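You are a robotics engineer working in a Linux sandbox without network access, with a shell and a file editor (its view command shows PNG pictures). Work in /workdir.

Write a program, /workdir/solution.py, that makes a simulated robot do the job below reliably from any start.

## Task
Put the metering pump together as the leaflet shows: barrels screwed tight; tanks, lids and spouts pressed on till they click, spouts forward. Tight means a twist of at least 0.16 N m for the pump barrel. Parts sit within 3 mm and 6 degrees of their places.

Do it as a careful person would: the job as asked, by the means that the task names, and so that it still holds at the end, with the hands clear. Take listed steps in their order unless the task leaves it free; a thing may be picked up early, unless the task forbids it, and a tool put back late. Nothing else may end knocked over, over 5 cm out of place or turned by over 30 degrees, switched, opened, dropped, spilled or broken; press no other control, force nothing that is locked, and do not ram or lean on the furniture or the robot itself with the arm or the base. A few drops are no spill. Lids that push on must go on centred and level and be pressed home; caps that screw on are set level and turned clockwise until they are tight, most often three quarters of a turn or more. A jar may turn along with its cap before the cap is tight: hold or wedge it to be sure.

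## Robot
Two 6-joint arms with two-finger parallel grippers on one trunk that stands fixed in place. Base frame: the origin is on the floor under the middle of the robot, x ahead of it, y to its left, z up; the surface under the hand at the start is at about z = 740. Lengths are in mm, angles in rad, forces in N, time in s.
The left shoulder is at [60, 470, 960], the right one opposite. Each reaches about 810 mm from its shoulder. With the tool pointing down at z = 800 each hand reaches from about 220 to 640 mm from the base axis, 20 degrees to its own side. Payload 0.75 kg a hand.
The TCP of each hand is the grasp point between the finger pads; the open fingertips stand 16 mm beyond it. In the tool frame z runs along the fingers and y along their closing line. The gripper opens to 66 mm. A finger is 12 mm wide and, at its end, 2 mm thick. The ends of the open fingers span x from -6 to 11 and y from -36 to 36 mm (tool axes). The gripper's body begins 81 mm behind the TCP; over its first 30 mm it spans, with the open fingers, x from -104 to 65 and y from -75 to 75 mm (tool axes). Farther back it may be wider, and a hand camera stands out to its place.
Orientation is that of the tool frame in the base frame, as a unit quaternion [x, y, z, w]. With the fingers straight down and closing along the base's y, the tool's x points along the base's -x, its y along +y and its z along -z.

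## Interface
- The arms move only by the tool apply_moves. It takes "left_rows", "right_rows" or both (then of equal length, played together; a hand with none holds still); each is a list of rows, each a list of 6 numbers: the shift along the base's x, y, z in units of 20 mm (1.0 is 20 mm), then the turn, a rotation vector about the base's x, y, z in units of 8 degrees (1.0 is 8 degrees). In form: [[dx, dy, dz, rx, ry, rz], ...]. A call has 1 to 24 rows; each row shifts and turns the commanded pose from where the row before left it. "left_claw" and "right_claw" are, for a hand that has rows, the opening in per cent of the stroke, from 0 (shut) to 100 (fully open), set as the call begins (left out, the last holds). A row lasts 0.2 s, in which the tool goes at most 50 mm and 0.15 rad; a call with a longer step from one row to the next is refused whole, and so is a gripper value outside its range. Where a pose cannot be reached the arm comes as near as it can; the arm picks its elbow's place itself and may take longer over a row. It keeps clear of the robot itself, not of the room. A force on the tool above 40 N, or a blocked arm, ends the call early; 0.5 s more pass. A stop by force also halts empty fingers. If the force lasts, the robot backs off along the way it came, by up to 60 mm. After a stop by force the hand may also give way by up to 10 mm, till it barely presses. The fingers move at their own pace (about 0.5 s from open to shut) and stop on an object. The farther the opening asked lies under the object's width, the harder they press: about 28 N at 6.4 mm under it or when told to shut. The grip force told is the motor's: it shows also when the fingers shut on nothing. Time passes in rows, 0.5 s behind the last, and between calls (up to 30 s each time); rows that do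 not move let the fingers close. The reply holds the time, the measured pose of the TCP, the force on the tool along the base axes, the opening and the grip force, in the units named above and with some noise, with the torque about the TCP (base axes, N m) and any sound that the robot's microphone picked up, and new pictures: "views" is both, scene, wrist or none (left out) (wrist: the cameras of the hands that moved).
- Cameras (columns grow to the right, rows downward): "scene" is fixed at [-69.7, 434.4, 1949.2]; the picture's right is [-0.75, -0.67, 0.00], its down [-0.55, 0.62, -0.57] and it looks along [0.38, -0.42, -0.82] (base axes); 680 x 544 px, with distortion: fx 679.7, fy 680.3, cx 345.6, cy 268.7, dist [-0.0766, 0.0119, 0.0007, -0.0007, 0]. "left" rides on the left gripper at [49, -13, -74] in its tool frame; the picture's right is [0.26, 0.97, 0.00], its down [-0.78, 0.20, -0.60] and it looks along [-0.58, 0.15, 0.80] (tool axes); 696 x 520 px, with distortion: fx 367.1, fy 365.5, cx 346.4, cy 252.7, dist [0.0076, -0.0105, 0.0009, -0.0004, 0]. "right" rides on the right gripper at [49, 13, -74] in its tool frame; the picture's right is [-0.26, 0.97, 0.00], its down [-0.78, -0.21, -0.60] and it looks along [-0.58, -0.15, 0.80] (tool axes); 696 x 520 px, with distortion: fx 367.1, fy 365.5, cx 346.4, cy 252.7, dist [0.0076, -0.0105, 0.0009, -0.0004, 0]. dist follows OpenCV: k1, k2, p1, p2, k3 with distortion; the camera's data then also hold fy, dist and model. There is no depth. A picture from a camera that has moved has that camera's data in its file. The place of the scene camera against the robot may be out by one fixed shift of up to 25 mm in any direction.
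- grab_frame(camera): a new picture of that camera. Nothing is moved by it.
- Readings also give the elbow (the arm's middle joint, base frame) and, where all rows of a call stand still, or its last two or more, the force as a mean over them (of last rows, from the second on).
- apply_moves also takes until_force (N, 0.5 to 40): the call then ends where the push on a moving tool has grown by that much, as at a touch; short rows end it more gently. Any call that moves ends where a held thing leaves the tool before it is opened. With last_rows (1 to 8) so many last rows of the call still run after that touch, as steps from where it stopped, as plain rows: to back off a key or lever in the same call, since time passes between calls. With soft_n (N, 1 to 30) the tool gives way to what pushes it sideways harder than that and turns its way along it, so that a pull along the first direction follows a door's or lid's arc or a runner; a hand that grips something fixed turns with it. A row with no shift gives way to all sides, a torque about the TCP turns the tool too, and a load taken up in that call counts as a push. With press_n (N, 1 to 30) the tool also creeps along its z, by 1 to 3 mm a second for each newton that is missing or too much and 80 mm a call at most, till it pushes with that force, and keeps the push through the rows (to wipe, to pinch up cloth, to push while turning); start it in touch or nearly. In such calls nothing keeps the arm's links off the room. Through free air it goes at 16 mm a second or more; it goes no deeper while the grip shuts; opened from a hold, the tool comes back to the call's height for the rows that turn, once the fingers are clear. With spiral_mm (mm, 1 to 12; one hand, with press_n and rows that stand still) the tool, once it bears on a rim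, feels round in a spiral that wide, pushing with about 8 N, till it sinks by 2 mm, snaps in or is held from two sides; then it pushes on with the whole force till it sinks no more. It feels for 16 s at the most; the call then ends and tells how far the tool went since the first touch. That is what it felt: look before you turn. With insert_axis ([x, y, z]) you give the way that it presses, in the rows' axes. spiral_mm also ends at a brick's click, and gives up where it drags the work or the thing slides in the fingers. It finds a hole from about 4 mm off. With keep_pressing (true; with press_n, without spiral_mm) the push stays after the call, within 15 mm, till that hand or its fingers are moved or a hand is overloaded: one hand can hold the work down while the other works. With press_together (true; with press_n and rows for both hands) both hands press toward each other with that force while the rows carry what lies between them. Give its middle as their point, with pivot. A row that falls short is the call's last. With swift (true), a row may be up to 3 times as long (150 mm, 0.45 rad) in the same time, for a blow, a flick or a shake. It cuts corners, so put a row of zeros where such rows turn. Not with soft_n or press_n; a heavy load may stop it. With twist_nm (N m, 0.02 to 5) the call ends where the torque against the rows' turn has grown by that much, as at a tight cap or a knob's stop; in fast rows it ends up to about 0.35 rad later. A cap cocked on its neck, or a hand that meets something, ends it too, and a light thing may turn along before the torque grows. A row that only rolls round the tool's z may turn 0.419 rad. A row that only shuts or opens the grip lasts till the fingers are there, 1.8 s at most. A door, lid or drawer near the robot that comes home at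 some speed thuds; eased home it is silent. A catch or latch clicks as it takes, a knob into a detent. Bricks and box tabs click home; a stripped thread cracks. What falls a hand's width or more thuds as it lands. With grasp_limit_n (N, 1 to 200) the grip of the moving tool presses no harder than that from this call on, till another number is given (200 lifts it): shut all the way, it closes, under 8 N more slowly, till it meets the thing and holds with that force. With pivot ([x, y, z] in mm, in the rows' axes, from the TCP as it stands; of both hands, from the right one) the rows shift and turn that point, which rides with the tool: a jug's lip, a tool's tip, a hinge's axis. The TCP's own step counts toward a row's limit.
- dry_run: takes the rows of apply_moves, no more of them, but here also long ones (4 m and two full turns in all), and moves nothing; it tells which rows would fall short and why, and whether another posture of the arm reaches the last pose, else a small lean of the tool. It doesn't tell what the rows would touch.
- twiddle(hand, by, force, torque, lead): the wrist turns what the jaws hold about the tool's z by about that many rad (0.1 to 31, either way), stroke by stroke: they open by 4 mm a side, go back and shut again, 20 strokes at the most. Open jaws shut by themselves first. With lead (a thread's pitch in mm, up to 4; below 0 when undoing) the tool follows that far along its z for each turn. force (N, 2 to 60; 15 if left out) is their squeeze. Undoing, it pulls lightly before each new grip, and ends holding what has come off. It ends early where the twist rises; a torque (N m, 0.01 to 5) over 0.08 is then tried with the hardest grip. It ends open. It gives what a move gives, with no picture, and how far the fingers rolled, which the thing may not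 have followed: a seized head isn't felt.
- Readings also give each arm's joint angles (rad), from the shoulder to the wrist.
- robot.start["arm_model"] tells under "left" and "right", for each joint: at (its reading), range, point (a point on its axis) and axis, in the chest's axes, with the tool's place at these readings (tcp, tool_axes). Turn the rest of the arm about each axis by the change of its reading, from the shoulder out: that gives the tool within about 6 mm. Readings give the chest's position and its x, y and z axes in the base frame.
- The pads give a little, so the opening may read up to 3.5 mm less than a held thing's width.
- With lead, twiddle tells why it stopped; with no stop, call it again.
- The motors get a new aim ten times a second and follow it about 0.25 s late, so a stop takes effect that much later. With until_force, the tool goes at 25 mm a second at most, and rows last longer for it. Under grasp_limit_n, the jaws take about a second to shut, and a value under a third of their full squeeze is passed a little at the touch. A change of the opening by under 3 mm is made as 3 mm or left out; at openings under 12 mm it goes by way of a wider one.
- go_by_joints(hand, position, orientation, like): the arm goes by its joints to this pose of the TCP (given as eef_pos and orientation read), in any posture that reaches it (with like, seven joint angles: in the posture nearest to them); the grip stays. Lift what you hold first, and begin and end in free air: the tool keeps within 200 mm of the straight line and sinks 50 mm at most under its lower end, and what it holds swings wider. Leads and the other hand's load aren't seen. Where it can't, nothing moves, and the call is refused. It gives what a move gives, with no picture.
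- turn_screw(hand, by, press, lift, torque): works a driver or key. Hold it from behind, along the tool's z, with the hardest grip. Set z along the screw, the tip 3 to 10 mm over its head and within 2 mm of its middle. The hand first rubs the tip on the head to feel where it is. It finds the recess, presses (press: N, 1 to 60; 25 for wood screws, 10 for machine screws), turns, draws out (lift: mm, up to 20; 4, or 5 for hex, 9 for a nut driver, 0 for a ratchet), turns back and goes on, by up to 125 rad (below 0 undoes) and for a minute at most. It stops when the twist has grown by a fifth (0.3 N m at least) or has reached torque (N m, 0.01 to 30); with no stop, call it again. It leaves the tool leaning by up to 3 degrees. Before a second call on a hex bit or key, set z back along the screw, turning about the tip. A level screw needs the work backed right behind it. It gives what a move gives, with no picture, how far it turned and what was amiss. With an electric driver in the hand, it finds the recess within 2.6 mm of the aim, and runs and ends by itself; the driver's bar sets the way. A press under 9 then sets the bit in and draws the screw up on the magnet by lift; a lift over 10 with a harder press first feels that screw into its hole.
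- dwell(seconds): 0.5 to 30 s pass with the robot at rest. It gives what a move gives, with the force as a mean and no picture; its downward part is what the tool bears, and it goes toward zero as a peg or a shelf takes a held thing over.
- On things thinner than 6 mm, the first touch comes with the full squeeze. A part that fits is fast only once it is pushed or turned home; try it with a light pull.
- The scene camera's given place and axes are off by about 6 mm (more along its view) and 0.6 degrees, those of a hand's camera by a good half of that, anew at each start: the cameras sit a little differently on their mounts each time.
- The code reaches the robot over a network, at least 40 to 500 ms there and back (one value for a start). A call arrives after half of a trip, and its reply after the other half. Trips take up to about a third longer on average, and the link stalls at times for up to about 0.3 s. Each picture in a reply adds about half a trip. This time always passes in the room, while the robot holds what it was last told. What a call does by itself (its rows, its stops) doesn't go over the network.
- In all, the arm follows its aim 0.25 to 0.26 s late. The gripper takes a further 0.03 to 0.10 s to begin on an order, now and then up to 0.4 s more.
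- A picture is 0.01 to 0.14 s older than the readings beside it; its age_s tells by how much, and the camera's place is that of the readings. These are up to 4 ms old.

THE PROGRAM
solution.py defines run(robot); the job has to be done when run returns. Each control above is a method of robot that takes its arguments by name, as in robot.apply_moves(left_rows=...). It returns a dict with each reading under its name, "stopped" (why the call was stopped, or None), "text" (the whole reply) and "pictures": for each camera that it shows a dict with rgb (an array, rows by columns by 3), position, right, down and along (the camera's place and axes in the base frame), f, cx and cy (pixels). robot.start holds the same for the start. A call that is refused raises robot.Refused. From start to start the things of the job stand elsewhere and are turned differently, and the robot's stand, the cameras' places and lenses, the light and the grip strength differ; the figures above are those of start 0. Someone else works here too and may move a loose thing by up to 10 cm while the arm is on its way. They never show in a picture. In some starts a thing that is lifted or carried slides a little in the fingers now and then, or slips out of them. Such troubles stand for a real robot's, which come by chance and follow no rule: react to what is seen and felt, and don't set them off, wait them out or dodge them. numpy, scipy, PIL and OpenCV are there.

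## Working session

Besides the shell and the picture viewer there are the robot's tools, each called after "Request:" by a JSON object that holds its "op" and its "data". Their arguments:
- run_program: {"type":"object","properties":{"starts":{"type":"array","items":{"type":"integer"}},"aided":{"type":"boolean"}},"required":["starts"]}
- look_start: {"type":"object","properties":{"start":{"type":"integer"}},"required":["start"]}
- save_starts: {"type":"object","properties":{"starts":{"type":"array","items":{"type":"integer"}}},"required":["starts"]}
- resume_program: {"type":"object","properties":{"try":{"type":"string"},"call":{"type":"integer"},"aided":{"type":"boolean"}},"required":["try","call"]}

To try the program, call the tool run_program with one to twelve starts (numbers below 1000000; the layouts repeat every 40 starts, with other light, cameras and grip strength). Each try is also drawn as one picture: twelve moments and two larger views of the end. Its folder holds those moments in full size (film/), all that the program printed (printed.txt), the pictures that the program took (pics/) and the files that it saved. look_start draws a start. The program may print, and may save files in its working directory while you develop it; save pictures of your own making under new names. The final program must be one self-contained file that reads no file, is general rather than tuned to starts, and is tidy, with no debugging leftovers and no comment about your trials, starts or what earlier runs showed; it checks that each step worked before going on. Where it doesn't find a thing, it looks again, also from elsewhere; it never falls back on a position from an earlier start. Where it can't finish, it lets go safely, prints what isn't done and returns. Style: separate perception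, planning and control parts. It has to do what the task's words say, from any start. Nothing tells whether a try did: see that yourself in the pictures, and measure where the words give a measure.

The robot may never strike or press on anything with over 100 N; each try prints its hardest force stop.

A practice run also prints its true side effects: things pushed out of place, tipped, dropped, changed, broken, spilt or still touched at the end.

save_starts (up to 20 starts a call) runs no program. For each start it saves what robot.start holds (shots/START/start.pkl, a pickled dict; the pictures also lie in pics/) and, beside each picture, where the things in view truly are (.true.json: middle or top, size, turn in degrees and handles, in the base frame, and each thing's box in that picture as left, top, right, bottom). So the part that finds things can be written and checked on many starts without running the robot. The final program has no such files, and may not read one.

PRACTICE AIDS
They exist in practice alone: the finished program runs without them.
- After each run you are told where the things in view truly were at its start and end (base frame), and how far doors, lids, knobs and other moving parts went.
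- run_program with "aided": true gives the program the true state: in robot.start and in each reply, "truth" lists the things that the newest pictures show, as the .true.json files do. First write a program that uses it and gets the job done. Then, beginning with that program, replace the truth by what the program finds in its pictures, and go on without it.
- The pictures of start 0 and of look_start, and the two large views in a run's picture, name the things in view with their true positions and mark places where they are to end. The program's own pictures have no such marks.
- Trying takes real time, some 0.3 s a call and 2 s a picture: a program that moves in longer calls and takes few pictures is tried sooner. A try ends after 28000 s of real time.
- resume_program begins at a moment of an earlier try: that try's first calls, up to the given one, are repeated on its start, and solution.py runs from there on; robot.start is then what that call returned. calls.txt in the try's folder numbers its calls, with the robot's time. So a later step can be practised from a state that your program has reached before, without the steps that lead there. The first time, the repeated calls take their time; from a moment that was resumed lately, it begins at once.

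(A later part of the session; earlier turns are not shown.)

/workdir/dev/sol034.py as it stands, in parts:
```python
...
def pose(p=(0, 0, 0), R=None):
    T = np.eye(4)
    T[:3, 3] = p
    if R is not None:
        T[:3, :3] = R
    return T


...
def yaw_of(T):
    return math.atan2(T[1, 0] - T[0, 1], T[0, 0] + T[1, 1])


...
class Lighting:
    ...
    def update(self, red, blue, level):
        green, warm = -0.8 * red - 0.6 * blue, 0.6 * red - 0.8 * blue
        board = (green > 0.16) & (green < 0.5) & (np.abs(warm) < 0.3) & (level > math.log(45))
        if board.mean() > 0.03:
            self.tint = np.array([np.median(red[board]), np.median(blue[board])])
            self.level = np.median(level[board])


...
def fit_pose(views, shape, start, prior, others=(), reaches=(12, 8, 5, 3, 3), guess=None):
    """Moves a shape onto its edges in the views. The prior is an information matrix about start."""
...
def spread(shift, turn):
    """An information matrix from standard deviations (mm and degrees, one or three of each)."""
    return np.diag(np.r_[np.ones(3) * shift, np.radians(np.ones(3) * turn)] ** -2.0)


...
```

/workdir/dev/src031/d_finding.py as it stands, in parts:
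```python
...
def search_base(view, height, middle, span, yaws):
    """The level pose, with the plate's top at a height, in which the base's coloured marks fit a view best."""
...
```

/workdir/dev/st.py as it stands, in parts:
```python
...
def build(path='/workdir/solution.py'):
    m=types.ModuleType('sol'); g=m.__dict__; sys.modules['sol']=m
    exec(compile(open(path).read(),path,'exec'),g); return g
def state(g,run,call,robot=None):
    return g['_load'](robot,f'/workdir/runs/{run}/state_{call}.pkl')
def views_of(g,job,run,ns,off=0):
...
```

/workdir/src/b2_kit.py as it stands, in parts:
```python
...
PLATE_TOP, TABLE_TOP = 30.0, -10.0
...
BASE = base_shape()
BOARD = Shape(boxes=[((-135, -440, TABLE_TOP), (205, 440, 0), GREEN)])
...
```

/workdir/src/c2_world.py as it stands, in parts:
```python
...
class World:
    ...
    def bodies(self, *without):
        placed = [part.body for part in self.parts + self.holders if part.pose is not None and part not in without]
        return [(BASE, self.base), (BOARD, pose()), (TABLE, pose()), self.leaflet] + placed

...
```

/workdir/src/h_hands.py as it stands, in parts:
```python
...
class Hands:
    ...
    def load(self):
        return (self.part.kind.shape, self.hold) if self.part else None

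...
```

```bash
cd /workdir && grep -n "def search_base" -A32 src/d_finding.py; grep -n "^def worth" -A6 src/*.py; cat > dev/t_110.py <<'E'
import sys; sys.path.insert(0,'/workdir/dev')
from st import *
g=build(); globals().update({k:v for k,v in g.items() if not k.startswith('__')})
np.set_printoptions(precision=2,suppress=True,linewidth=160)
job=state(g,'036_start110',346); h=job.hands; w=job.world
C=load('/workdir/runs/036_start110/calls.pkl')
ns=[n for n in range(348,400) if C[n][2]['pictures']]
for n in ns:
    v=views_of(g,job,'036_start110',[n])[0]
    score,guess=search_base(v,PLATE_TOP,w.base[:2,3],130,np.radians(np.arange(-45,46,3)))
    held=[(h.part.kind.shape,h.held_pose)]*(n<385)
    o=[]
    for others in ([(BOARD,pose())],[(BOARD,pose())]+held,w.bodies()[1:]+held):
        fit=fit_pose([v],BASE,guess,spread([8,8,1],[.2,.2,4]),others,(16,10,6,4,3)); o.append((round(fit.share,2),round(fit.expected)))
    print(n,round(score,2),guess[:3,3],round(np.degrees(yaw_of(guess))),o,fit.pose[:3,3])
E
timeout 500 python dev/t_110.py
```

```text
7:def search_base(view, height, middle, span, yaws):
8-    """The level pose, with the plate's top at a height, in which the base's coloured marks fit a view best."""
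9-    cell, half = 3.0, 30
10-    marks = np.mgrid[-half:half + 1, -half:half + 1].reshape(2, -1).T * cell
11-    count = int(span / cell) + half
12-    ground = middle + np.mgrid[-count:count + 1, -count:count + 1].transpose(1, 2, 0) * cell
13-    pixels = view.project(np.dstack([ground, np.full(ground.shape[:2], height)]))
14-    blue, red, green = (view.match(material, pixels) * view.sees(pixels) for material in (BLUE, RED, GREEN))
15-    best = (-np.inf, None)
16-    for yaw in yaws:
17-        points = np.c_[marks @ rot_z(yaw)[:2, :2], np.full(len(marks), PLATE_TOP)]
18-        seen = cast([(BASE, pose())], Z * 1e4, unit(points - Z * 1e4))[1].reshape(2 * half + 1, -1)
19-        plate = seen == GREY
20-        templates = (blue, (seen == BLUE) - 0.3 * plate), (red, (seen == RED) - 0.3 * plate), (green, -0.15 * plate)
21-        score = sum(cv2.matchTemplate(found.astype(np.float32), template.astype(np.float32), cv2.TM_CCORR)
22-                    for found, template in templates)
23-        row, column = np.unravel_index(score.argmax(), score.shape)
24-        share = score.max() / np.isin(seen, (BLUE, RED)).sum()
25-        if share > best[0]:
26-            best = share, pose([*ground[row + half, column + half], height - PLATE_TOP], rot_z(yaw))
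27-    return best
28-
29-
30-def search_leaflet(views):
31-    """The pose of the leaflet's front, which stands behind the board and is brighter than what is around it."""
32-    along = np.linspace(-1, 1, 9)
33-    rim = np.array([(0, 200 * a, 0) for a in along] + [(0, 210 * s, 130 + 120 * a) for a in along for s in (1, -1)])
34-    out = np.array([-Z] * 9 + [Y, -Y] * 9) * 6
35-    poses = np.array([pose([x, y, TABLE_TOP], rot_z(yaw) @ rot_y(LEAFLET_LEAN)) for x in range(200, 360, 8)
36-                      for y in range(-160, 161, 10) for yaw in np.radians(np.arange(-26, 27, 2))])
37-    inner, outer = ((rim + side * out) @ poses[:, :3, :3].transpose(0, 2, 1) + poses[:, None, :3, 3]
38-                    for side in (-1, 1))
39-    score = np.zeros(len(poses))
src/c_vision.py:221:def worth(fit):
src/c_vision.py-222-    return fit.found * fit.share
src/c_vision.py-223-
src/c_vision.py-224-
src/c_vision.py-225-def edge_equations(view, T, outline, reach):
src/c_vision.py-226-    """Linear equations (rows, offsets, weights) that the edges of one view put on a step of T."""
src/c_vision.py-227-    offsets, clear = find_edges(view, outline, reach)
349 0.2 [-74.93   2.96   0.  ] 33 [(0.04, 463), (0.04, 326), (0.05, 291)] [-73.19   4.55  -0.08]
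351 0.21 [-101.93   47.96    0.  ] 33 [(0.09, 304), (0.11, 212), (0.11, 212)] [-102.04   46.97    0.03]
353 0.28 [-71.93  -0.04   0.  ] 45 [(0.16, 421), (0.25, 276), (0.25, 276)] [-71.38   1.01  -0.47]
355 0.24 [-71.93  -0.04   0.  ] 45 [(0.18, 454), (0.24, 339), (0.24, 339)] [-71.33   1.13  -0.44]
357 0.41 [-26.93  -3.04   0.  ] -12 [(0.75, 395), (0.9, 328), (0.9, 328)] [-25.88  -3.55  -0.28]
359 0.53 [-26.93  -3.04   0.  ] -12 [(0.78, 439), (0.93, 369), (0.93, 369)] [-25.74  -3.87  -0.3 ]
360 0.53 [-26.93  -3.04   0.  ] -12 [(0.79, 439), (0.93, 369), (0.93, 369)] [-25.76  -3.84  -0.34]
362 0.19 [-77.93   5.96   0.  ] 27 [(0.06, 465), (0.07, 344), (0.07, 306)] [-73.66  11.14  -0.08]
364 0.21 [-101.93   47.96    0.  ] 33 [(0.08, 302), (0.11, 214), (0.11, 214)] [-102.31   47.21    0.11]
366 0.27 [-65.93   2.96   0.  ] 36 [(0.17, 466), (0.25, 325), (0.25, 325)] [-65.05   3.15  -0.43]
368 0.24 [-71.93  -0.04   0.  ] 45 [(0.18, 451), (0.24, 336), (0.24, 336)] [-71.63   1.06  -0.52]
370 0.59 [-26.93  -3.04   0.  ] -12 [(0.63, 395), (0.89, 279), (0.89, 279)] [-25.87  -3.24  -0.19]
371 0.6 [-26.93  -3.04   0.  ] -12 [(0.62, 399), (0.87, 284), (0.87, 284)] [-26.01  -3.32  -0.28]
373 0.2 [-71.93   2.96   0.  ] 33 [(0.04, 463), (0.05, 324), (0.04, 289)] [-71.68   6.34   0.  ]
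375 0.22 [-101.93   44.96    0.  ] 36 [(0.08, 296), (0.11, 209), (0.11, 209)] [-102.11   46.35    0.08]
377 0.27 [-65.93   2.96   0.  ] 36 [(0.17, 468), (0.24, 325), (0.24, 325)] [-64.83   3.13  -0.31]
379 0.22 [-71.93  -0.04   0.  ] 45 [(0.18, 458), (0.23, 346), (0.23, 346)] [-71.68   0.8   -0.37]
381 0.0 [120.07  50.96   0.  ] -42 [(0.0, 0), (0.0, 0), (0.0, 0)] [120.07  50.96   0.  ]
393 0.8 [-26.93  -3.04   0.  ] -12 [(0.8, 537), (0.8, 537), (0.8, 537)] [-26.13  -3.69   0.17]
395 0.75 [-26.93  -3.04   0.  ] -12 [(0.83, 527), (0.83, 527), (0.83, 527)] [-26.12  -3.03  -0.23]
397 0.81 [-26.93  -3.04   0.  ] -12 [(0.92, 540), (0.92, 540), (0.92, 540)] [-26.55  -3.47   0.24]
399 0.79 [-26.93  -3.04   0.  ] -12 [(0.92, 554), (0.92, 554), (0.92, 554)] [-26.31  -3.92   0.42]
```

```bash
cd /workdir; wc -l src/*.py; ls dev runs | head -150; cat dev/ed.py dev/build.py
```

```text
   112 src/a_geometry.py
   115 src/b2_kit.py
   107 src/b_shapes.py
    96 src/c2_world.py
   289 src/c_vision.py
    90 src/d2_tracking.py
   239 src/d_finding.py
   102 src/e_kinematics.py
   307 src/f2_plan.py
   179 src/f_space.py
   158 src/g_control.py
   165 src/h_hands.py
   161 src/i_lookout.py
   294 src/j_fitter.py
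   131 src/k_job.py
  2545 total
dev:
__pycache__
an1.py
an10.py
an11.py
an12.py
an13.py
an14.py
an15.py
an16.py
an2.py
an3.py
an4.py
an5.py
an6.py
an7.py
an8.py
arm1.py
ba0.py
base1.py
base2.py
base3.py
build.py
cal.py
calls.py
crop1.py
crop2.py
crop3.py
dims.py
ed.py
exp1.py
exp10.py
exp11.py
exp12.py
exp13.py
exp14.py
exp2.py
exp3.py
exp4.py
exp5.py
exp6.py
exp7.py
exp8.py
exp9.py
fake.py
fingfit.py
fitset.py
harness.py
harvest.py
hull1.py
kin0.py
layouts.py
mont.py
parts1.py
parts2.py
parts3.py
parts4.py
parts5.py
pic.py
pics.py
plot.py
poptest.txt
rec.py
replay.py
resume.txt
servo.py
sol027.py
sol029.py
sol030.py
sol031.py
sol034.py
src027
src029
src030
src031
src031pre
st.py
t_110.py
t_126.py
t_129.py
t_base.py
t_drop.py
t_drop2.py
t_drops.py
t_fallen.py
t_find.py
t_fing.py
t_held.py
t_held2.py
t_hold.py
t_p3.py
t_plan.py
t_plan2.py
t_pops.py
t_post.py
t_survey.py
t_tank.py
t_tight.py
util.py
views1.py
vis.py

runs:
010_start10
010_start13
010_start4
010_start5
010_start6
010_start8
011_start15
011_start20
011_start27
012_start15
012_start20
012_start27
013_start5
014_start15
014_start20
015_start15
015_start20
016_start15
016_start20
017_start15
017_start20
018_start20
019_start15
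019_start20
020_start15
020_start20
021_start20
022_start15
022_start20
022_start3
022_start4
022_start5
023_start0
023_start13
023_start15
023_start17
023_start2
023_start20
023_start4
023_start9
024_start15
025_start15
026_start15
027_start0
027_start10
027_start13
027_start15
def sub(f,*pairs):
    f='/workdir/src/'+f.removesuffix('.py')+'.py'; s=open(f).read()
    for a,b in pairs:
        assert s.count(a)==1,(f,a,s.count(a))
        s=s.replace(a,b)
    open(f,'w').write(s)
def between(f,a,b,new):
    f='/workdir/src/'+f.removesuffix('.py')+'.py'; s=open(f).read(); assert s.count(a)==1,(a,s.count(a))
    i=s.index(a); j=s.index(b,i+1) if b else len(s); open(f,'w').write(s[:i]+new+s[j:])
"build.py [dev] -> /workdir/solution.py"
import sys,re,glob
order='a_geometry b_shapes b2_kit c_vision c2_world d_finding d2_tracking e_kinematics f_space f2_plan g_control h_hands i_lookout j_fitter k_job'.split()
dev='dev' in sys.argv; out=[]
for n in order:
    L=open(f'/workdir/src/{n}.py').read().split('\n')
    L=[l for l in L if not re.match(r'from \w+ import \*',l) and (dev or not l.rstrip().endswith('#dev'))]
    out.append('\n'.join(L).strip('\n'))
s=out[0]
for part in out[1:]: s+=('\n\n\n' if part.startswith(('#','def','class','@')) or True else '\n\n')+part
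if dev: s+='\n\n'+open('/workdir/dev/harness.py').read()
open(sys.argv[-1] if sys.argv[-1].endswith('.py') and len(sys.argv)>1 else '/workdir/solution.py','w').write(s+'\n')
```

```bash
cd /workdir; cat src/g_control.py src/h_hands.py
```

```text
from f2_plan import *
# =============================================================================================
# Control: moving an arm with soft joints
# =============================================================================================


class Trouble(Exception):
    """A step that did not work."""


def camera_pose(picture):
    axes = np.array([picture["right"], picture["down"], picture["along"]]).T
    return pose(picture["position"], Rotation.from_matrix(axes).as_matrix())


class Arm:
    """Sends an arm along postures. The commands lead each joint by its friction and its load."""

    STIFFNESS = np.array([90, 300, 700, 100, 300, 50]) * 1000.0       # N mm per rad
    FRICTION = np.array([2, 7.5, 5, 2, 3, 2]) / 1000                  # rad of lag without a load
    GEAR_LOSS = np.array([0, 0.48, 0.6, 0, 0, 0])                     # more lag, as a share of the sag
    RUN_UP = np.array([4, 12, 7, 5, 5, 5]) / 1000                     # rad

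    def __init__(self, robot, hand):
        self.robot, self.hand, start = robot, hand, robot.start
        self.origin = np.round(np.add(start["chest position"], start["arm_model"][hand]["point"][1]))
        self._read(start)
        mount = inverse(shifted(arm_chain(self.q)[2], self.origin)) @ camera_pose(start["pictures"][hand])
        self.lighting = Lighting()
        shift = finger_shift(View(start["pictures"][hand], mount, self.lighting), pose(), self.opening)
        self.kinematics = Kinematics(pose(self.origin), shifted(mount, -shift))
        self.heard, self.view = "", None
        self.pops, self.failed = [], []     # tool poses at which a catch was heard to let go, and a step went wrong
        outward = rot_z(math.copysign(0.3, self.origin[1]))
        self.parked = arm_joints(pose(outward @ [330, 0, 130], outward @ DOWN))
        self._let_be()

    @property
    def tool(self):
        return self.kinematics.tool(self.q)

    def _read(self, reply):
        """Takes in the readings; the pose reading adds a digit to the joint readings."""
        self.reply, hand = reply, self.hand
        coarse = np.array(reply[f"{hand}_joint angles"])[[0, 1, 3, 4, 5, 6]] * JOINT_SIGNS[hand]
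        attitude = Rotation.from_quat(reply[f"{hand}_orientation"]).as_matrix()
        read = pose(reply[f"{hand}_eef_pos"] - self.origin, attitude)
        weight, slopes = spread(0.06, 0.04), jacobian(coarse)
        self.q = coarse + np.linalg.solve(slopes.T @ weight @ slopes + np.eye(6) / 0.0005 ** 2,
                                          slopes.T @ weight @ difference(read, arm_chain(coarse)[2]))
        self.opening, self.squeeze = reply[f"{hand}_gripper_width"], reply[f"{hand}_finger_force"]
        self.force = np.array(reply.get(f"{hand}_mean force", reply[f"{hand}_wrist_force"]))
        self.torque = np.array(reply[f"{hand}_wrist_torque"])

    def _let_be(self):
        """The robot's command now is the one that holds the arm where it stands."""
        self.wanted, self.way = self.q, np.zeros(6)
        self.aim = self._aim_at(self.q, 0 * Z)

    def _aim_at(self, q, push):
        sag = weight_torques(q) / self.STIFFNESS
        load = jacobian(q)[:3].T @ (self.kinematics.shoulder[:3, :3].T @ push) / self.STIFFNESS
        return arm_chain(q - sag + load + self.way * (self.FRICTION + self.GEAR_LOSS * np.abs(sag)))[2]

    def _rows_to(self, aim):
        step = difference(aim, self.aim)
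        count = int(max(np.linalg.norm(step[:3]) / 48, np.linalg.norm(step[3:]) / 0.145)) + 1
        self.aim = aim
        return [(np.r_[step[:3] / 20, np.degrees(step[3:]) / 8] / count).tolist()] * count

    def _send(self, rows, **options):
        while rows:
            cut = len(rows) if len(rows) <= 24 else min(24, len(rows) - 4)
            batch, rows = rows[:cut], rows[cut:]
            extras = {key: value for key, value in options.items() if key != "views" or not rows}
            try:
                self._read(self.robot.apply_moves(**{f"{self.hand}_rows": batch}, **extras))
            except self.robot.Refused as refusal:
                self._let_be()
                raise Trouble(f"a move was refused ({refusal})") from None
            self.heard += (sound := str(self.reply.get("heard") or ""))
            self.pops += [self.tool] * sound.count("pop")
            shortfalls = re.findall(r"short by ([\d.]+) mm and ([\d.]+) rad", self.reply["text"])
            if self.reply["stopped"] or any(float(mm) > 8 or float(rad) > 0.1 for mm, rad in shortfalls):
                self._let_be()
                raise Trouble(f"the {self.hand} arm was stopped ({self.reply['stopped'] or 'out of reach'})")

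    def follow(self, path, push=0 * Z, touching=False, rest=1, **options):
        """Goes through the postures. Unless the hand touches something, its lag is learnt at the end."""
        rows, reached = [], self.wanted if touching else self.q
        for k, q in enumerate(path):
            back = ((q - reached) * self.way <= 0) & (np.abs(q - reached) > 1e-3)
            self.way = np.where(back, np.sign(q - reached), self.way)
            if k == 0 and back[1:3].any():
                rows += self._rows_to(self._aim_at(reached, push))
            rows += self._rows_to(self._aim_at(q, push))
            reached = np.where((q - reached) * self.way > 0, q, reached)
        self.wanted = path[-1]
        self._send(rows + [[0.0] * 6] * rest, **options)
        if not touching:
            lag = difference(self._aim_at(self.q, push), self.aim)
            self.aim = displaced(self.aim, lag * [1, 1, 1, 0.6, 0.6, 0.6])

    def press(self, tool, push, **options):
        """Holds a tool pose against something, with a force."""
        self.wanted = self.kinematics.solve(tool)
        self._send(self._rows_to(self._aim_at(self.wanted, push)) + [[0.0] * 6] * 2, **options)

    def glide(self, tool, step=8.0, **options):
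        """Goes straight to a tool pose."""
        start = self.kinematics.tool(self.wanted) if options.get("touching") else self.tool
        path = line(self.kinematics, start, tool, step)
        if path is None:
            raise Trouble(f"a place is out of the {self.hand} arm's reach")
        self.follow(path, **options)

    def advance(self, shift, **options):
        """Shifts the wanted pose on, whatever the hand may touch."""
        self.glide(shifted(self.kinematics.tool(self.wanted), shift), touching=True, rest=0, **options)

    def settle(self, tool, point, tolerance):
        """Comes down to a tool pose again and again, until a point (in tool axes) is over its place.

        Each joint makes a short run-up, so that its friction acts the same way every time and further on.
        """
        self.way = np.where(self.kinematics.solve(shifted(tool, -3 * Z)) > self.kinematics.solve(tool), 1, -1)
        offset, run_up = 0 * Z, self.way * self.RUN_UP
        for gain in (0.9, 0.7, 0.6, 0.5, 0.4, 0.4, 0.4, 0.4):
            wanted = self.kinematics.solve(shifted(tool, offset))
            if not in_range(wanted, 0):
                break
            self.wanted, self.way = wanted, -self.way
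            rows = self._rows_to(self._aim_at(wanted - run_up, 0 * Z)) + [[0.0] * 6]
            self.way = -self.way
            for share in (1, 0.6, 0.3, 0):
                rows += self._rows_to(self._aim_at(wanted - share * run_up, 0 * Z))
            self._send(rows)
            miss = move(self.tool, point) - move(tool, point)
            trace('    settle', miss, np.degrees(difference(self.tool, tool)[3:])) #dev
            if np.linalg.norm(miss * [1, 1, 0.2]) < tolerance:
                break
            offset = offset - gain * np.clip(miss, -4, 4)
        self.wanted, self.aim = self.q, self._aim_at(self.q, 0 * Z)

    def set_opening(self, opening):
        """Opens the fingers that far, or shuts them on something, and waits till they have done so."""
        for _ in range(3):
            before = self.opening
            self._send([[0.0] * 6] * 2, **{f"{self.hand}_claw": min(100.0, 100 * opening / FULL_OPENING)})
            if abs(self.opening - opening) < 2 or (self.squeeze > 15 and abs(self.opening - before) < 0.5):
                break

    def look(self):
        """A view from the hand's camera, with the arm at rest."""
        self._send([[0.0] * 6], views="wrist")
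        self.view = View(self.reply["pictures"][self.hand], self.kinematics.camera(self.q), self.lighting)
        self.view.hide_fingers(self.tool, self.opening)
        return self.view
from g_control import *
# =============================================================================================
# Control: taking, carrying and leaving parts
# =============================================================================================


class Hands:
    """Both arms, of which one works at a time while the other is parked."""

    def __init__(self, robot, world):
        self.arms, self.world = [Arm(robot, hand) for hand in ("left", "right")], world
        self.arm = None         # the one that is not parked
        self.part = None        # what it holds
        self.taken = None       # the visit at which it was taken, with the grasp as it was planned
        self.anchor = None      # the grasp as it was last measured against something that the part stood on
        self.grasp = None       # and as it was last seen

    @property
    def hold(self):
        """The held part's pose in tool axes."""
        return inverse(self.grasp.tool)

    @property
    def load(self):
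        return (self.part.kind.shape, self.hold) if self.part else None

    @property
    def held_pose(self):
        return self.arm.tool @ self.hold

    def travel(self, arm, posture, opening=None):
        """Takes an arm to a posture along a clear way. Empty fingers are set to an opening first."""
        if not in_range(posture, -0.04):
            raise Trouble(f"a place is out of the {arm.hand} arm's reach")
        if self.arm not in (None, arm):
            self.park()
        self.arm, space = arm, Space(self.world.bodies())
        if opening and abs(opening - arm.opening) > 2:
            arm.set_opening(opening)

        def route_between(start, end):
            return route(arm.kinematics, space, start, end, arm.opening, self.load)

        way = route_between(arm.q, posture)
        if way is None:
            halves = route_between(arm.q, arm.parked), route_between(arm.parked, posture)
            if None in halves:
                raise Trouble(f"there is no clear way for the {arm.hand} arm")
            way = halves[0] + halves[1]
        arm.follow(np.vstack([sweep(*leg) for leg in zip([arm.q, *way], way)]))
        self.check_grip()

    def park(self):
        if self.arm:
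            self.travel(self.arm, self.arm.parked)
        self.arm = None

    def look_at(self, arm, target, distance, turn=0.0, pitch=0.0):
        """A view of a target from above the loose parts, or None if the arm cannot get one."""
        posture = viewpoint(arm.kinematics, Space(self.world.bodies()), target, distance, FULL_OPENING,
                            self.load if arm is self.arm else None, math.radians(turn), math.radians(pitch))
        if posture is None:
            return None
        self.travel(arm, posture)
        if not self.part and arm.opening < FULL_OPENING - 3:
            arm.set_opening(FULL_OPENING)
        return arm.look()

    def grip(self, part, visit):
        """Shuts the fingers on a part where it is now seen to be."""
        arm, grasp, world = visit.arm, visit.grasp, self.world
        spin = inverse(part.pose) @ visit.pose
        self.travel(arm, arm.kinematics.solve(grasp.standoff(visit.tool)), grasp.opening)
        tilt = rocking(part.pose)
        fit, merit = refit(arm.look(), part, world.bodies(part), [6, 6, 0.8], [tilt, tilt, 4])
        if merit is not None and merit < 0.22 and not part.found_again:
            part.lose()
            raise Trouble(f"the {part.kind.name} is no longer where it was")
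        part.pose = fit.pose @ spin
        tool = part.pose @ grasp.tool
        if np.linalg.norm((grasp.standoff(tool) - arm.tool)[:3, 3]) > 2:
            arm.glide(grasp.standoff(tool))
        arm.glide(tool @ pose(unit(grasp.back) * 5), step=10)
        arm.glide(tool, step=3)
        trace('   reached', difference(arm.tool, tool) * [1, 1, 1, 57, 57, 57]) #dev
        miss = np.linalg.norm((tool - arm.tool)[:3, 3])
        if miss > 8:
            arm.glide(grasp.standoff(tool))
            for other in world.loose_parts(part.centre, 130):
                other.lose()
            raise Trouble(f"something is in the way to the {part.kind.name}")
        if miss > 2:
            arm.settle(tool, grasp.pads, 1.2)
        arm.heard = ""
        arm.set_opening(0)
        trace('   shut', arm.opening, grasp.width, arm.squeeze, difference(arm.tool, tool) * [1, 1, 1, 57, 57, 57]) #dev
        if not -4 < arm.opening - grasp.width < 2:
            arm.set_opening(grasp.opening)
            arm.glide(grasp.standoff(tool))
            part.lose()
            raise Trouble(f"the fingers did not shut on the {part.kind.name}")
        hold = inverse(arm.tool) @ part.pose
        middle = move(hold, Z * ((grasp.pads - hold[:3, 3]) @ hold[:3, 2]))
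        hold = shifted(turned(hold, align(hold[:3, 2], unit(hold[:3, 2] * [1, 0, 1])), middle), -Y * middle[1])
        self.part, self.taken, part.pose = part, replace(visit, pose=part.pose), None
        self.grasp = self.anchor = replace(grasp, tool=inverse(hold), graze=grasp.graze + GRAZE)
        self.measure_hold(arm.look(), self.held_pose[2, 3], 0.8)

    def take(self, part, visit):
        self.grip(part, visit)
        self.arm.glide(shifted(self.arm.tool, Z * visit.station.lift), step=5)
        self.arm.pops.clear()
        self.watch()

    def visit_back(self):
        """The visit that leaves the held part, as it hangs now, where it was taken."""
        surface, T = self.part.kind.shape.surface, self.taken.tool @ self.hold
        sunk = move(self.taken.pose, surface)[:, 2].min() - move(T, surface)[:, 2].min()
        return replace(self.taken, grasp=self.grasp, pose=shifted(T, Z * sunk))

    def check_grip(self):
        if self.part and not -4.5 < self.arm.opening - self.grasp.width < 6:
            part, self.part.last, self.part = self.part, move(self.held_pose, self.part.kind.shape.centre), None
            raise Trouble(f"the {part.kind.name} slipped out of the fingers")

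    def watch(self):
        """Sees how the part sits in the fingers now and gives the view. A slide has to show before two backgrounds."""
        arm = self.arm
        for second in (False, True):
            if second:
                arm.glide(shifted(arm.tool, Z * 18))
            view = arm.look()
            self.check_grip()
            fit, moved = fit_held(view, self.part.kind, arm.tool @ inverse(self.anchor.tool),
                                  arm.tool @ pose(self.grasp.pads), self.world.bodies())
            self.grasp = replace(self.grasp, tool=inverse(fit.pose) @ arm.tool)
            if not moved:
                return view
        self.anchor = self.grasp
        return view

    def measure_hold(self, view, height, doubt):
        """The same, and better, while the part stands at a known height."""
        fit = fit_standing(view, self.part.kind, self.held_pose, height, doubt, self.world.bodies())
        trace('   standing', round(fit.share, 2), round(fit.found), difference(fit.pose, self.held_pose) * [1, 1, 1, 57, 57, 57]) #dev
        if fit.share > 0.2:
            self.grasp = self.anchor = replace(self.grasp, tool=inverse(fit.pose) @ self.arm.tool)

    def let_go(self):
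        """Opens the fingers and draws back from the part."""
        arm, part = self.arm, self.part
        part.pose, self.part = self.held_pose, None
        arm.set_opening(self.grasp.opening)
        arm.glide(self.grasp.standoff(arm.tool))

    def get_clear(self):
        """After a step went wrong, lets go of a held part that is fast, or lifts it out of whatever it may be in."""
        if self.part and self.world.may_hold(self.part, self.held_pose):
            self.let_go()
        self.check_grip()
        if self.part:
            shape, T, space = self.part.kind.shape, self.held_pose, Space(self.world.bodies())
            if space.part_clearance(shape, T) < 8:
                self.arm.glide(shifted(self.arm.tool, Z * space.lift(shape, T, 15)), step=4)
            self.watch()
```

```bash
cd /workdir; cat src/j_fitter.py src/k_job.py
```

```text
from i_lookout import *
# =============================================================================================
# Control: fitting parts
# =============================================================================================

SEEK = ((0, 0), (0, 0), (1, 0), (-1, 0), (0, 0.9), (0, -0.9), (2, 0), (-2, 0), (1.2, 1.5), (-1.2, -1.5))    # mm
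STROKE_STEP, MOST_STROKES = math.radians(10), 60
STALL_TORQUE = 0.13         # N m at the wrist's last joint; a barrel that runs free seldom takes as much
SPOUT_PLAY = math.radians(4)


@dataclass
class Socket:
    where: object           # gives the part's pose when it is home, from the newest poses of the supports
    supports: list          # parts that make the socket; none if the base does
    entry: float
    catch: float


class Fitter:
    """Brings the held part home in its socket, or sets it down."""

    def __init__(self, hands, world):
        self.hands, self.world = hands, world

    @property
    def arm(self):
        return self.hands.arm

    def _height(self, goal):
        return self.hands.held_pose[2, 3] - goal[2, 3]

    def _tool_over(self, goal, shift):
        return shifted(goal, shift) @ self.hands.grasp.tool

    def leave(self, visit):
        """Leaves the held part at a station."""
        part, side, world = self.hands.part, visit.station.side, self.world
        kind = part.kind
        if side is None:
            return self._set_down(part, visit)
        spin = pose(R=rot_z(yaw_of(visit.pose) - yaw_of(world.seat(kind, side))))
        socket = Socket(lambda: world.seat(kind, side) @ spin, world.supports(kind, side), kind.entry, kind.catch)
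        self._insert(visit, socket)
        self.fasten(socket.where(), side)

    def fasten(self, goal, side):
        """Screws or presses home the held part, which stands in its socket, and checks that it has stayed there."""
        part, family = self.hands.part, self.hands.part.kind.family
        work = self._click if family in CLICKING else self._sink if family in RESTING else self._screw
        if not work(goal):
            raise Trouble(f"the {part.kind.name} did not go home")
        part.side, part.shaken = side, False
        if family != "barrel":
            self._ease()
        self.hands.let_go()
        part.pose = goal
        if part.kind is SPOUT:
            self._check_spout(part)
        elif family in RESTING:
            self._check_seated(part)

    def _set_down(self, part, visit):
        hands, arm = self.hands, self.arm
        hands.travel(arm, arm.kinematics.solve(shifted(visit.tool, Z * 32)))
        self._watch(visit)
        arm.glide(self._tool_over(visit.pose, Z * 12))
        arm.glide(self._tool_over(visit.pose, Z * 5), step=3)
        self._lower(visit.pose, 0)
        self._ease()
        hands.let_go()
        if tilt_of(part.pose) > 0.1 or abs(part.pose[2, 3] - visit.pose[2, 3]) > 6:
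            part.lose()     # it may have rolled or tipped over

    def _watch(self, visit):
        view = self.hands.watch()
        change = difference(self.hands.grasp.tool, visit.grasp.tool)
        if np.linalg.norm(change[3:]) > 0.1 or np.linalg.norm(change[:3]) > 6:
            raise Trouble(f"the {self.hands.part.kind.name} has slid in the fingers")
        return view

    def _locate(self, view, socket, doubt):
        """Sees where the socket is, as this arm has it."""
        world, held = self.world, [(self.hands.part.kind.shape, self.hands.held_pose)]
        start = world.base if doubt < 1 else pose(world.base[:3, 3] * [1, 1, 0], rot_z(yaw_of(world.base)))
        base = fit_base(view, start, world.bodies()[1:] + held, doubt)
        if base is None:
            world.base_astray = True
            raise Trouble("the pump base is no longer where it was")
        world.move_base(base)
        for support in socket.supports:
            wobble = doubt if support.kind.family == "piston" else 0.5
            fit, _ = refit(view, support, world.bodies(support) + held, [wobble, wobble, 0.3], wobble / 1.5)
            if fit.share > 0.3:
                support.pose = fit.pose

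    def _insert(self, visit, socket):
        """Looks at a socket from aside and from above, then finds it with the part's foot."""
        hands, arm, world = self.hands, self.arm, self.world
        lift = Z * visit.station.lift
        supports = [support.body for support in socket.supports] or world.bodies()[:1]
        aside = socket_viewpoint(arm.kinematics, arm.view, shifted(visit.tool, lift), arm.opening, hands.load, supports,
                                 world.bodies(), move(visit.pose, Z * socket.entry))
        trace('   aside', (aside - visit.tool)[:3, 3]) #dev
        hands.travel(arm, arm.kinematics.solve(aside))
        self._locate(self._watch(visit), socket, 1.5)
        hover = self._tool_over(socket.where(), lift)
        arm.glide(shifted(hover, Z * max(aside[2, 3] - hover[2, 3], 10)), step=15)
        arm.glide(hover)
        self._locate(self._watch(visit), socket, 0.6)
        if lift[2] > socket.entry + 20:
            arm.settle(self._tool_over(socket.where(), lift), hands.hold[:3, 3], 1.2)
        out = unit(-arm.tool[:3, 0] * [1, 1, 0])
        for ahead, across in SEEK:
            goal, arm.heard = socket.where(), ""
            start = self._tool_over(goal, Z * (socket.entry + 2.5) + ahead * out + across * np.cross(Z, out))
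            arm.glide(start, step=5)
            arm.settle(start, hands.hold[:3, 3], 0.4)
            height = self._lower(goal, socket.entry)
            if height < max((socket.entry + socket.catch) / 2 + 0.4, socket.entry - 5):
                return
            self._locate(view := self._watch(visit), socket, 0.6)
            if abs(self._height(socket.where()) - socket.entry) < 2.5:
                hands.measure_hold(view, socket.where()[2, 3] + socket.entry, 0.4)
            trace('   missed', (hands.held_pose - socket.where())[:3, 3]) #dev
            arm.glide(shifted(arm.tool, Z * 5), step=5)
        raise Trouble(f"the {hands.part.kind.name} did not go in")

    def _lower(self, goal, entry):
        """Lowers the held part till something bears it; gives its height over the goal."""
        arm, wanted = self.arm, self._height(goal)
        while wanted > -10:
            step = 5 if 9 < wanted < entry - 6 else 2
            arm.advance(-Z * step)
            wanted -= step
            lag = self._height(goal) - wanted
            trace(f'    lower {wanted:.1f}', (self.hands.held_pose - goal)[:3, 3], arm.force, arm.heard) #dev
            if lag > 6.5 or (lag > 2.5 and arm.force[2] > 6):
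                break
        self.hands.check_grip()
        return self._height(goal)

    def _press(self, goal, limit, done):
        """Presses down harder and harder, up to a force, till something is done."""
        arm = self.arm
        tool = arm.kinematics.tool(arm.wanted)
        for force in range(4, 48, 4):
            if done() or arm.force[2] > limit or self._height(goal) < -5:
                break
            arm.press(tool, -Z * force)
            trace(f'    press {force}', (self.hands.held_pose - goal)[:3, 3], arm.force, arm.heard) #dev
        else:
            force = 44
        for way in (X, Y, -X, -Y, 0 * Z):
            if done():
                break
            arm.press(shifted(tool, 2 * way), -Z * max(force - 8, 0))
            trace(f'    wiggle', (self.hands.held_pose - goal)[:3, 3], arm.force, arm.heard) #dev

    def _ease(self):
        self.arm.press(self.arm.tool, -Z * 2)

    def _sink(self, goal):
        """Presses on a held part that has no catch; gives whether it has sunk to its place."""
        with contextlib.suppress(Trouble):
            self._press(goal, 18, lambda: self._height(goal) < 2)
        return self._height(goal) < 2

    def _click(self, goal):
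        """Presses on the held part; gives whether it has clicked.

        A tank can come off its catch under its lid, and then has to click once more.
        """
        arm, part = self.arm, self.hands.part
        undone = [] if part.kind is SPOUT else arm.pops

        def clicks():
            return arm.heard.count("snap") - len(undone)

        with contextlib.suppress(Trouble):
            self._press(goal, 29, lambda: clicks() > 0)
        if clicks() + part.shaken > 0:
            undone.clear()
        return "snap" in arm.heard or part.shaken

    def _swing(self, goal, grasp):
        """The least and the greatest turn of the hand about the barrel at which it can hold it."""
        kinematics, space, ends = self.arm.kinematics, Space(self.world.bodies()), []
        for way in (-1, 1):
            turn, last = 0.0, kinematics.solve(goal @ grasp.tool)
            while abs(turn) < 2.0:
                tool = goal @ pose(R=rot_z(turn + way * STROKE_STEP / 2)) @ grasp.tool
                q = kinematics.solve(np.array([tool, shifted(tool, 6 * Z)]))
                planned = way < 0 and -turn < LEAST_SWING
                if not (in_range(q, RESERVE / 2).all() and np.abs(q - last).max() < 0.4):
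                    break
                if not planned and (straightness(q).max() > 0.35
                                    or np.isinf(crowding_cost(kinematics, space, [(tool, grasp.opening)]))):
                    break
                turn, last = turn + way * STROKE_STEP / 2, q[0]
            ends.append(turn)
        return ends

    def _turning(self, goal, height, end):
        """Postures for the hand to turn about a barrel that stands at a height, from where it is."""
        now = self.arm.kinematics.tool(self.arm.wanted) @ self.hands.hold
        start = wrap(yaw_of(now) - yaw_of(goal))
        turns = np.linspace(start, end, int(abs(end - start) / STROKE_STEP + 1.5) + 1)[1:]
        poses = shifted(goal, Z * max(height, 0)) @ np.array([pose(R=rot_z(turn)) for turn in turns])
        return self.arm.kinematics.solve(poses @ self.hands.grasp.tool)

    def _stroke(self, goal, height, start, end):
        """Turns the held barrel clockwise. Gives its new height by the thread, and whether it would not turn on."""
        arm = self.arm
        while start > end + 0.01:
            turn = min(start - end, (3 if height > 0.3 else 2) * STROKE_STEP)
            start, height = start - turn, height - THREAD_PITCH * turn / (2 * math.pi)
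            try:
                arm.follow(self._turning(goal, height, start), push=-Z * 3 * (height > 4), touching=True, rest=0)
            except Trouble:
                trace('    stroke stopped', arm.force) #dev
                return height, True
            torque = -arm.tool[:3, 2] @ arm.kinematics.shoulder[:3, :3] @ arm.torque
            trace(f'    turn {(4.7 - height) * 240:.0f} torque {torque:.2f}', (self.hands.held_pose - goal)[:3, 3], arm.force, arm.opening, arm.heard) #dev
            if torque > STALL_TORQUE and height < 0.5:
                return height, True
        return height, False

    def _grip_anew(self, goal, height, turn):
        """Takes the open hand round a barrel and shuts it; gives whether it holds the barrel again."""
        arm, grasp = self.arm, self.hands.grasp
        try:
            way = self._turning(goal, height, turn)
            arm.follow(way)
            tool = arm.kinematics.tool(way[-1])
            if np.linalg.norm((tool - arm.tool)[:3, 3]) > 2.2:
                arm.settle(tool, grasp.pads, 1.5)
            trace('    regrip', difference(arm.tool, tool) * [1, 1, 1, 57, 57, 57]) #dev
            arm.set_opening(0)
        except Trouble:
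            trace('    regrip stopped', arm.force) #dev
            return False
        return abs(arm.opening - grasp.width) < 4

    def _screw(self, goal):
        """Turns a barrel clockwise, stroke by stroke, till the fingers slip on it; gives whether it is tight.

        For that it has to be past the end of its thread, to stall three times running and to stand on the plate.
        If no stall is felt, one more full turn makes sure.
        """
        hands, arm, kind = self.hands, self.arm, self.hands.part.kind
        height, turn, stalls, holding = min(self._height(goal) + 1.5, kind.catch), 0.0, 0, True
        low, high = self._swing(goal, hands.grasp)
        for _ in range(MOST_STROKES):
            if holding:
                height, stalled = self._stroke(goal, height, turn, low)
                stalls = stalls + 1 if stalled else 0
            arm.set_opening(hands.grasp.opening)
            if height < 0.5: arm.look() #dev
            tight = holding and height < (0 if stalls >= 3 else -THREAD_PITCH)
            if tight or not holding:
                seen = Part(kind, shifted(goal, Z * max(height, 0)))
                fit, merit = refit(arm.look(), seen, self.world.bodies(), [1, 1, 3], 0.7)
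                if merit is not None and merit < 0.15 and not holding:
                    return False
                if fit.pose[2, 3] > seen.pose[2, 3] + 1.6:
                    height = fit.pose[2, 3] - goal[2, 3]
                elif tight:
                    return True
            if hands.grasp is not hands.taken.grasp:
                hands.grasp = hands.taken.grasp
                low, high = self._swing(goal, hands.grasp)
            high = high if holding else max(high - STROKE_STEP, 0)
            turn = min(high, low + 1.0) if stalls else high
            holding = self._grip_anew(goal, height, turn)
        return False

    def _check_seated(self, part):
        fit, merit = refit(self.arm.look(), part, self.world.bodies(part), 2, 2)
        if (merit is None or merit < 0.25) and (view := self.hands.look_at(self.arm, part.centre, 220, 0, 25)):
            fit, merit = refit(view, part, self.world.bodies(part), 2, 2)
        if merit is not None and (merit < 0.12 or merit > 0.3 and np.linalg.norm((fit.pose - part.pose)[:3, 3]) > 3.5):
            part.lose()
            raise Trouble(f"the {part.kind.name} did not stay in its place")

    def _check_spout(self, part):
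        views = [self.arm.look()] + [view for turn, pitch in ((0, -25), (-40, 0), (40, 0))
                                     if (view := self.hands.look_at(self.arm, part.centre, 230, turn, pitch))]
        fit = fit_turn(views, part, self.world.bodies(part))
        turn = difference(fit.pose, part.pose)[5]
        trace('   spout turn', round(math.degrees(turn), 1), round(fit.share, 2), round(fit.found), len(views)) #dev
        if fit.share > 0.35 and abs(turn) > SPOUT_PLAY:
            part.pose, part.side = part.pose @ pose(R=rot_z(turn)), None
            raise Trouble("the spout does not point forward")
from j_fitter import *
# =============================================================================================
# The job
# =============================================================================================

MOST_LEGS, MOST_SETBACKS, MOST_DEAD_ENDS, TRIES_WITH_ONE_GRASP = 140, 35, 7, 4


class Job:
    def __init__(self, robot):
        self.world = World()
        self.hands = Hands(robot, self.world)
        self.lookout = Lookout(robot, self.hands, self.world)
        self.fitter = Fitter(self.hands, self.world)
        self.goal, self.tries, self.visit = None, 0, None

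    def assemble(self):
        """Works through the leaflet, one leg of one part's way at a time."""
        self.lookout.survey()
        setbacks, dead_ends, troubled = 0, 0, False
        for _ in range(MOST_LEGS):
            trace('leg') #dev
            try:
                if troubled:
                    troubled = False
                    self.hands.get_clear()
                self._take_stock()
                if not self.world.open_steps():
                    return self.lookout.check_pump()
                if self.hands.part:
                    self._put_down()
                else:
                    self._pick_up()
                dead_ends = 0
            except Trouble as trouble:
                print(f"Setback: {trouble}.")
                trace('TROUBLE', trouble) #dev
                setbacks, troubled = setbacks + 1, True
                if self.visit:
                    self.visit.arm.failed.append(self.visit.tool)
                else:
                    dead_ends += 1
                if setbacks > MOST_SETBACKS or dead_ends > MOST_DEAD_ENDS:
                    raise

    def _take_stock(self):
        self.visit = None
        if self.world.base_astray:
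            self.lookout.find_base_again()
        if self.hands.part and self.hands.part.kind.family == "lid":
            return      # pressing it on will also bring its tank home
        for arm in self.hands.arms:
            while arm.pops:
                self.world.loosen(arm.pops.pop()[:3, 3])

    def _choose(self):
        """The part to move next and its way. The seat that is harder to reach is filled first."""
        world, arms = self.world, self.hands.arms
        tasks = world.open_steps()[0]
        self.lookout.find_missing([part for part in world.parts if part.last is not None
                                   or any(part.kind is kind for kind, _ in tasks)])
        middle = np.mean([arm.kinematics.shoulder[1, 3] for arm in arms]) - world.base[1, 3]
        first = -1 if tasks[0][0] is SPOUT or middle < 0 else 1
        kind, side = min(tasks, key=lambda task: -first * task[1])
        parts = [part for part in world.loose_parts() if part.kind is kind]
        if not parts:
            raise Trouble(f"the {kind.name} was not found")
        parts = [part for part in parts if np.linalg.norm((part.pose - world.seat(kind, side))[:3, 3]) < 15] or parts
        seat = seat_station(world, parts[0], side)
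        options = [(part, way) for part in parts if (way := plan_way(arms, world, part, seat))]
        options = options or [option for part in parts if (option := plan_room(arms, world, part, seat))]
        if not options:
            for part in parts:
                part.lose()
            raise Trouble(f"the {kind.name} cannot be brought to its place")
        return min(options, key=lambda option: option[1].cost)

    def _pick_up(self):
        part, way = self._choose()
        trace('=====', part.kind.name, way.visits[-1].station.side, round(way.cost, 1), [(v.arm.hand, round(math.degrees(math.atan2(-v.grasp.tool[2, 0], -v.grasp.tool[2, 2]))), v.grasp.width, v.pose[:3, 3].astype(int).tolist()) for v in way.visits]) #dev
        self.goal, self.tries = way.visits[-1].station, 0
        self.visit = way.visits[0]
        self.lookout.inspect(part, self.visit)
        if not self.world.may_hold(part, part.pose):
            return self.hands.take(part, self.visit)
        seat = way.visits[-1]
        self.hands.grip(part, replace(seat, pose=pose(part.pose[:3, 3], seat.pose[:3, :3])))
        self.fitter.fasten(seat.pose, seat.station.side)

    def _put_down(self):
        """Leaves the held part at its goal or on the way there; at any rest if that has failed too often."""
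        hands, world, way = self.hands, self.world, None
        held = hands.arm, hands.grasp
        self.tries += 1
        if self.goal and self.tries <= TRIES_WITH_ONE_GRASP:
            goal = self.goal if self.goal.side is None else seat_station(world, hands.part, self.goal.side)
            way = plan_way(hands.arms, world, hands.part, goal, held)
        way = way or plan_rest(hands.arms, world, hands.part, hands.held_pose[:3, 3], held)
        if not way:
            self.visit, name = hands.visit_back(), hands.part.kind.name
            self.fitter.leave(self.visit)
            raise Trouble(f"there was no place within reach for the {name} but the one that it came from")
        trace('  --> ', way.visits[1].station.side, way.visits[1].pose[:3, 3], round(way.cost, 1)) #dev
        self.visit = way.visits[1]
        self.fitter.leave(self.visit)

    def finish(self):
        """Sets down what is still held, takes the hands away and tells what is not done."""
        self.goal = None
        for _ in range(4):
            try:
                self.hands.get_clear()
                if self.hands.part:
                    self._put_down()
                self.hands.park()
                break
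            except Trouble as trouble:
                print(f"Setback: {trouble}.")
        missing = [kind.name for step in self.world.open_steps() for kind, _ in step]
        print(f"Not mounted: {', '.join(missing)}." if missing else "The metering pump is assembled.")


def run(robot):
    job = Job(robot)
    trace('job', job) #dev
    try:
        job.assemble()
    except Trouble as trouble:
        print(f"Giving up: {trouble}.")
    finally:
        job.finish()
```

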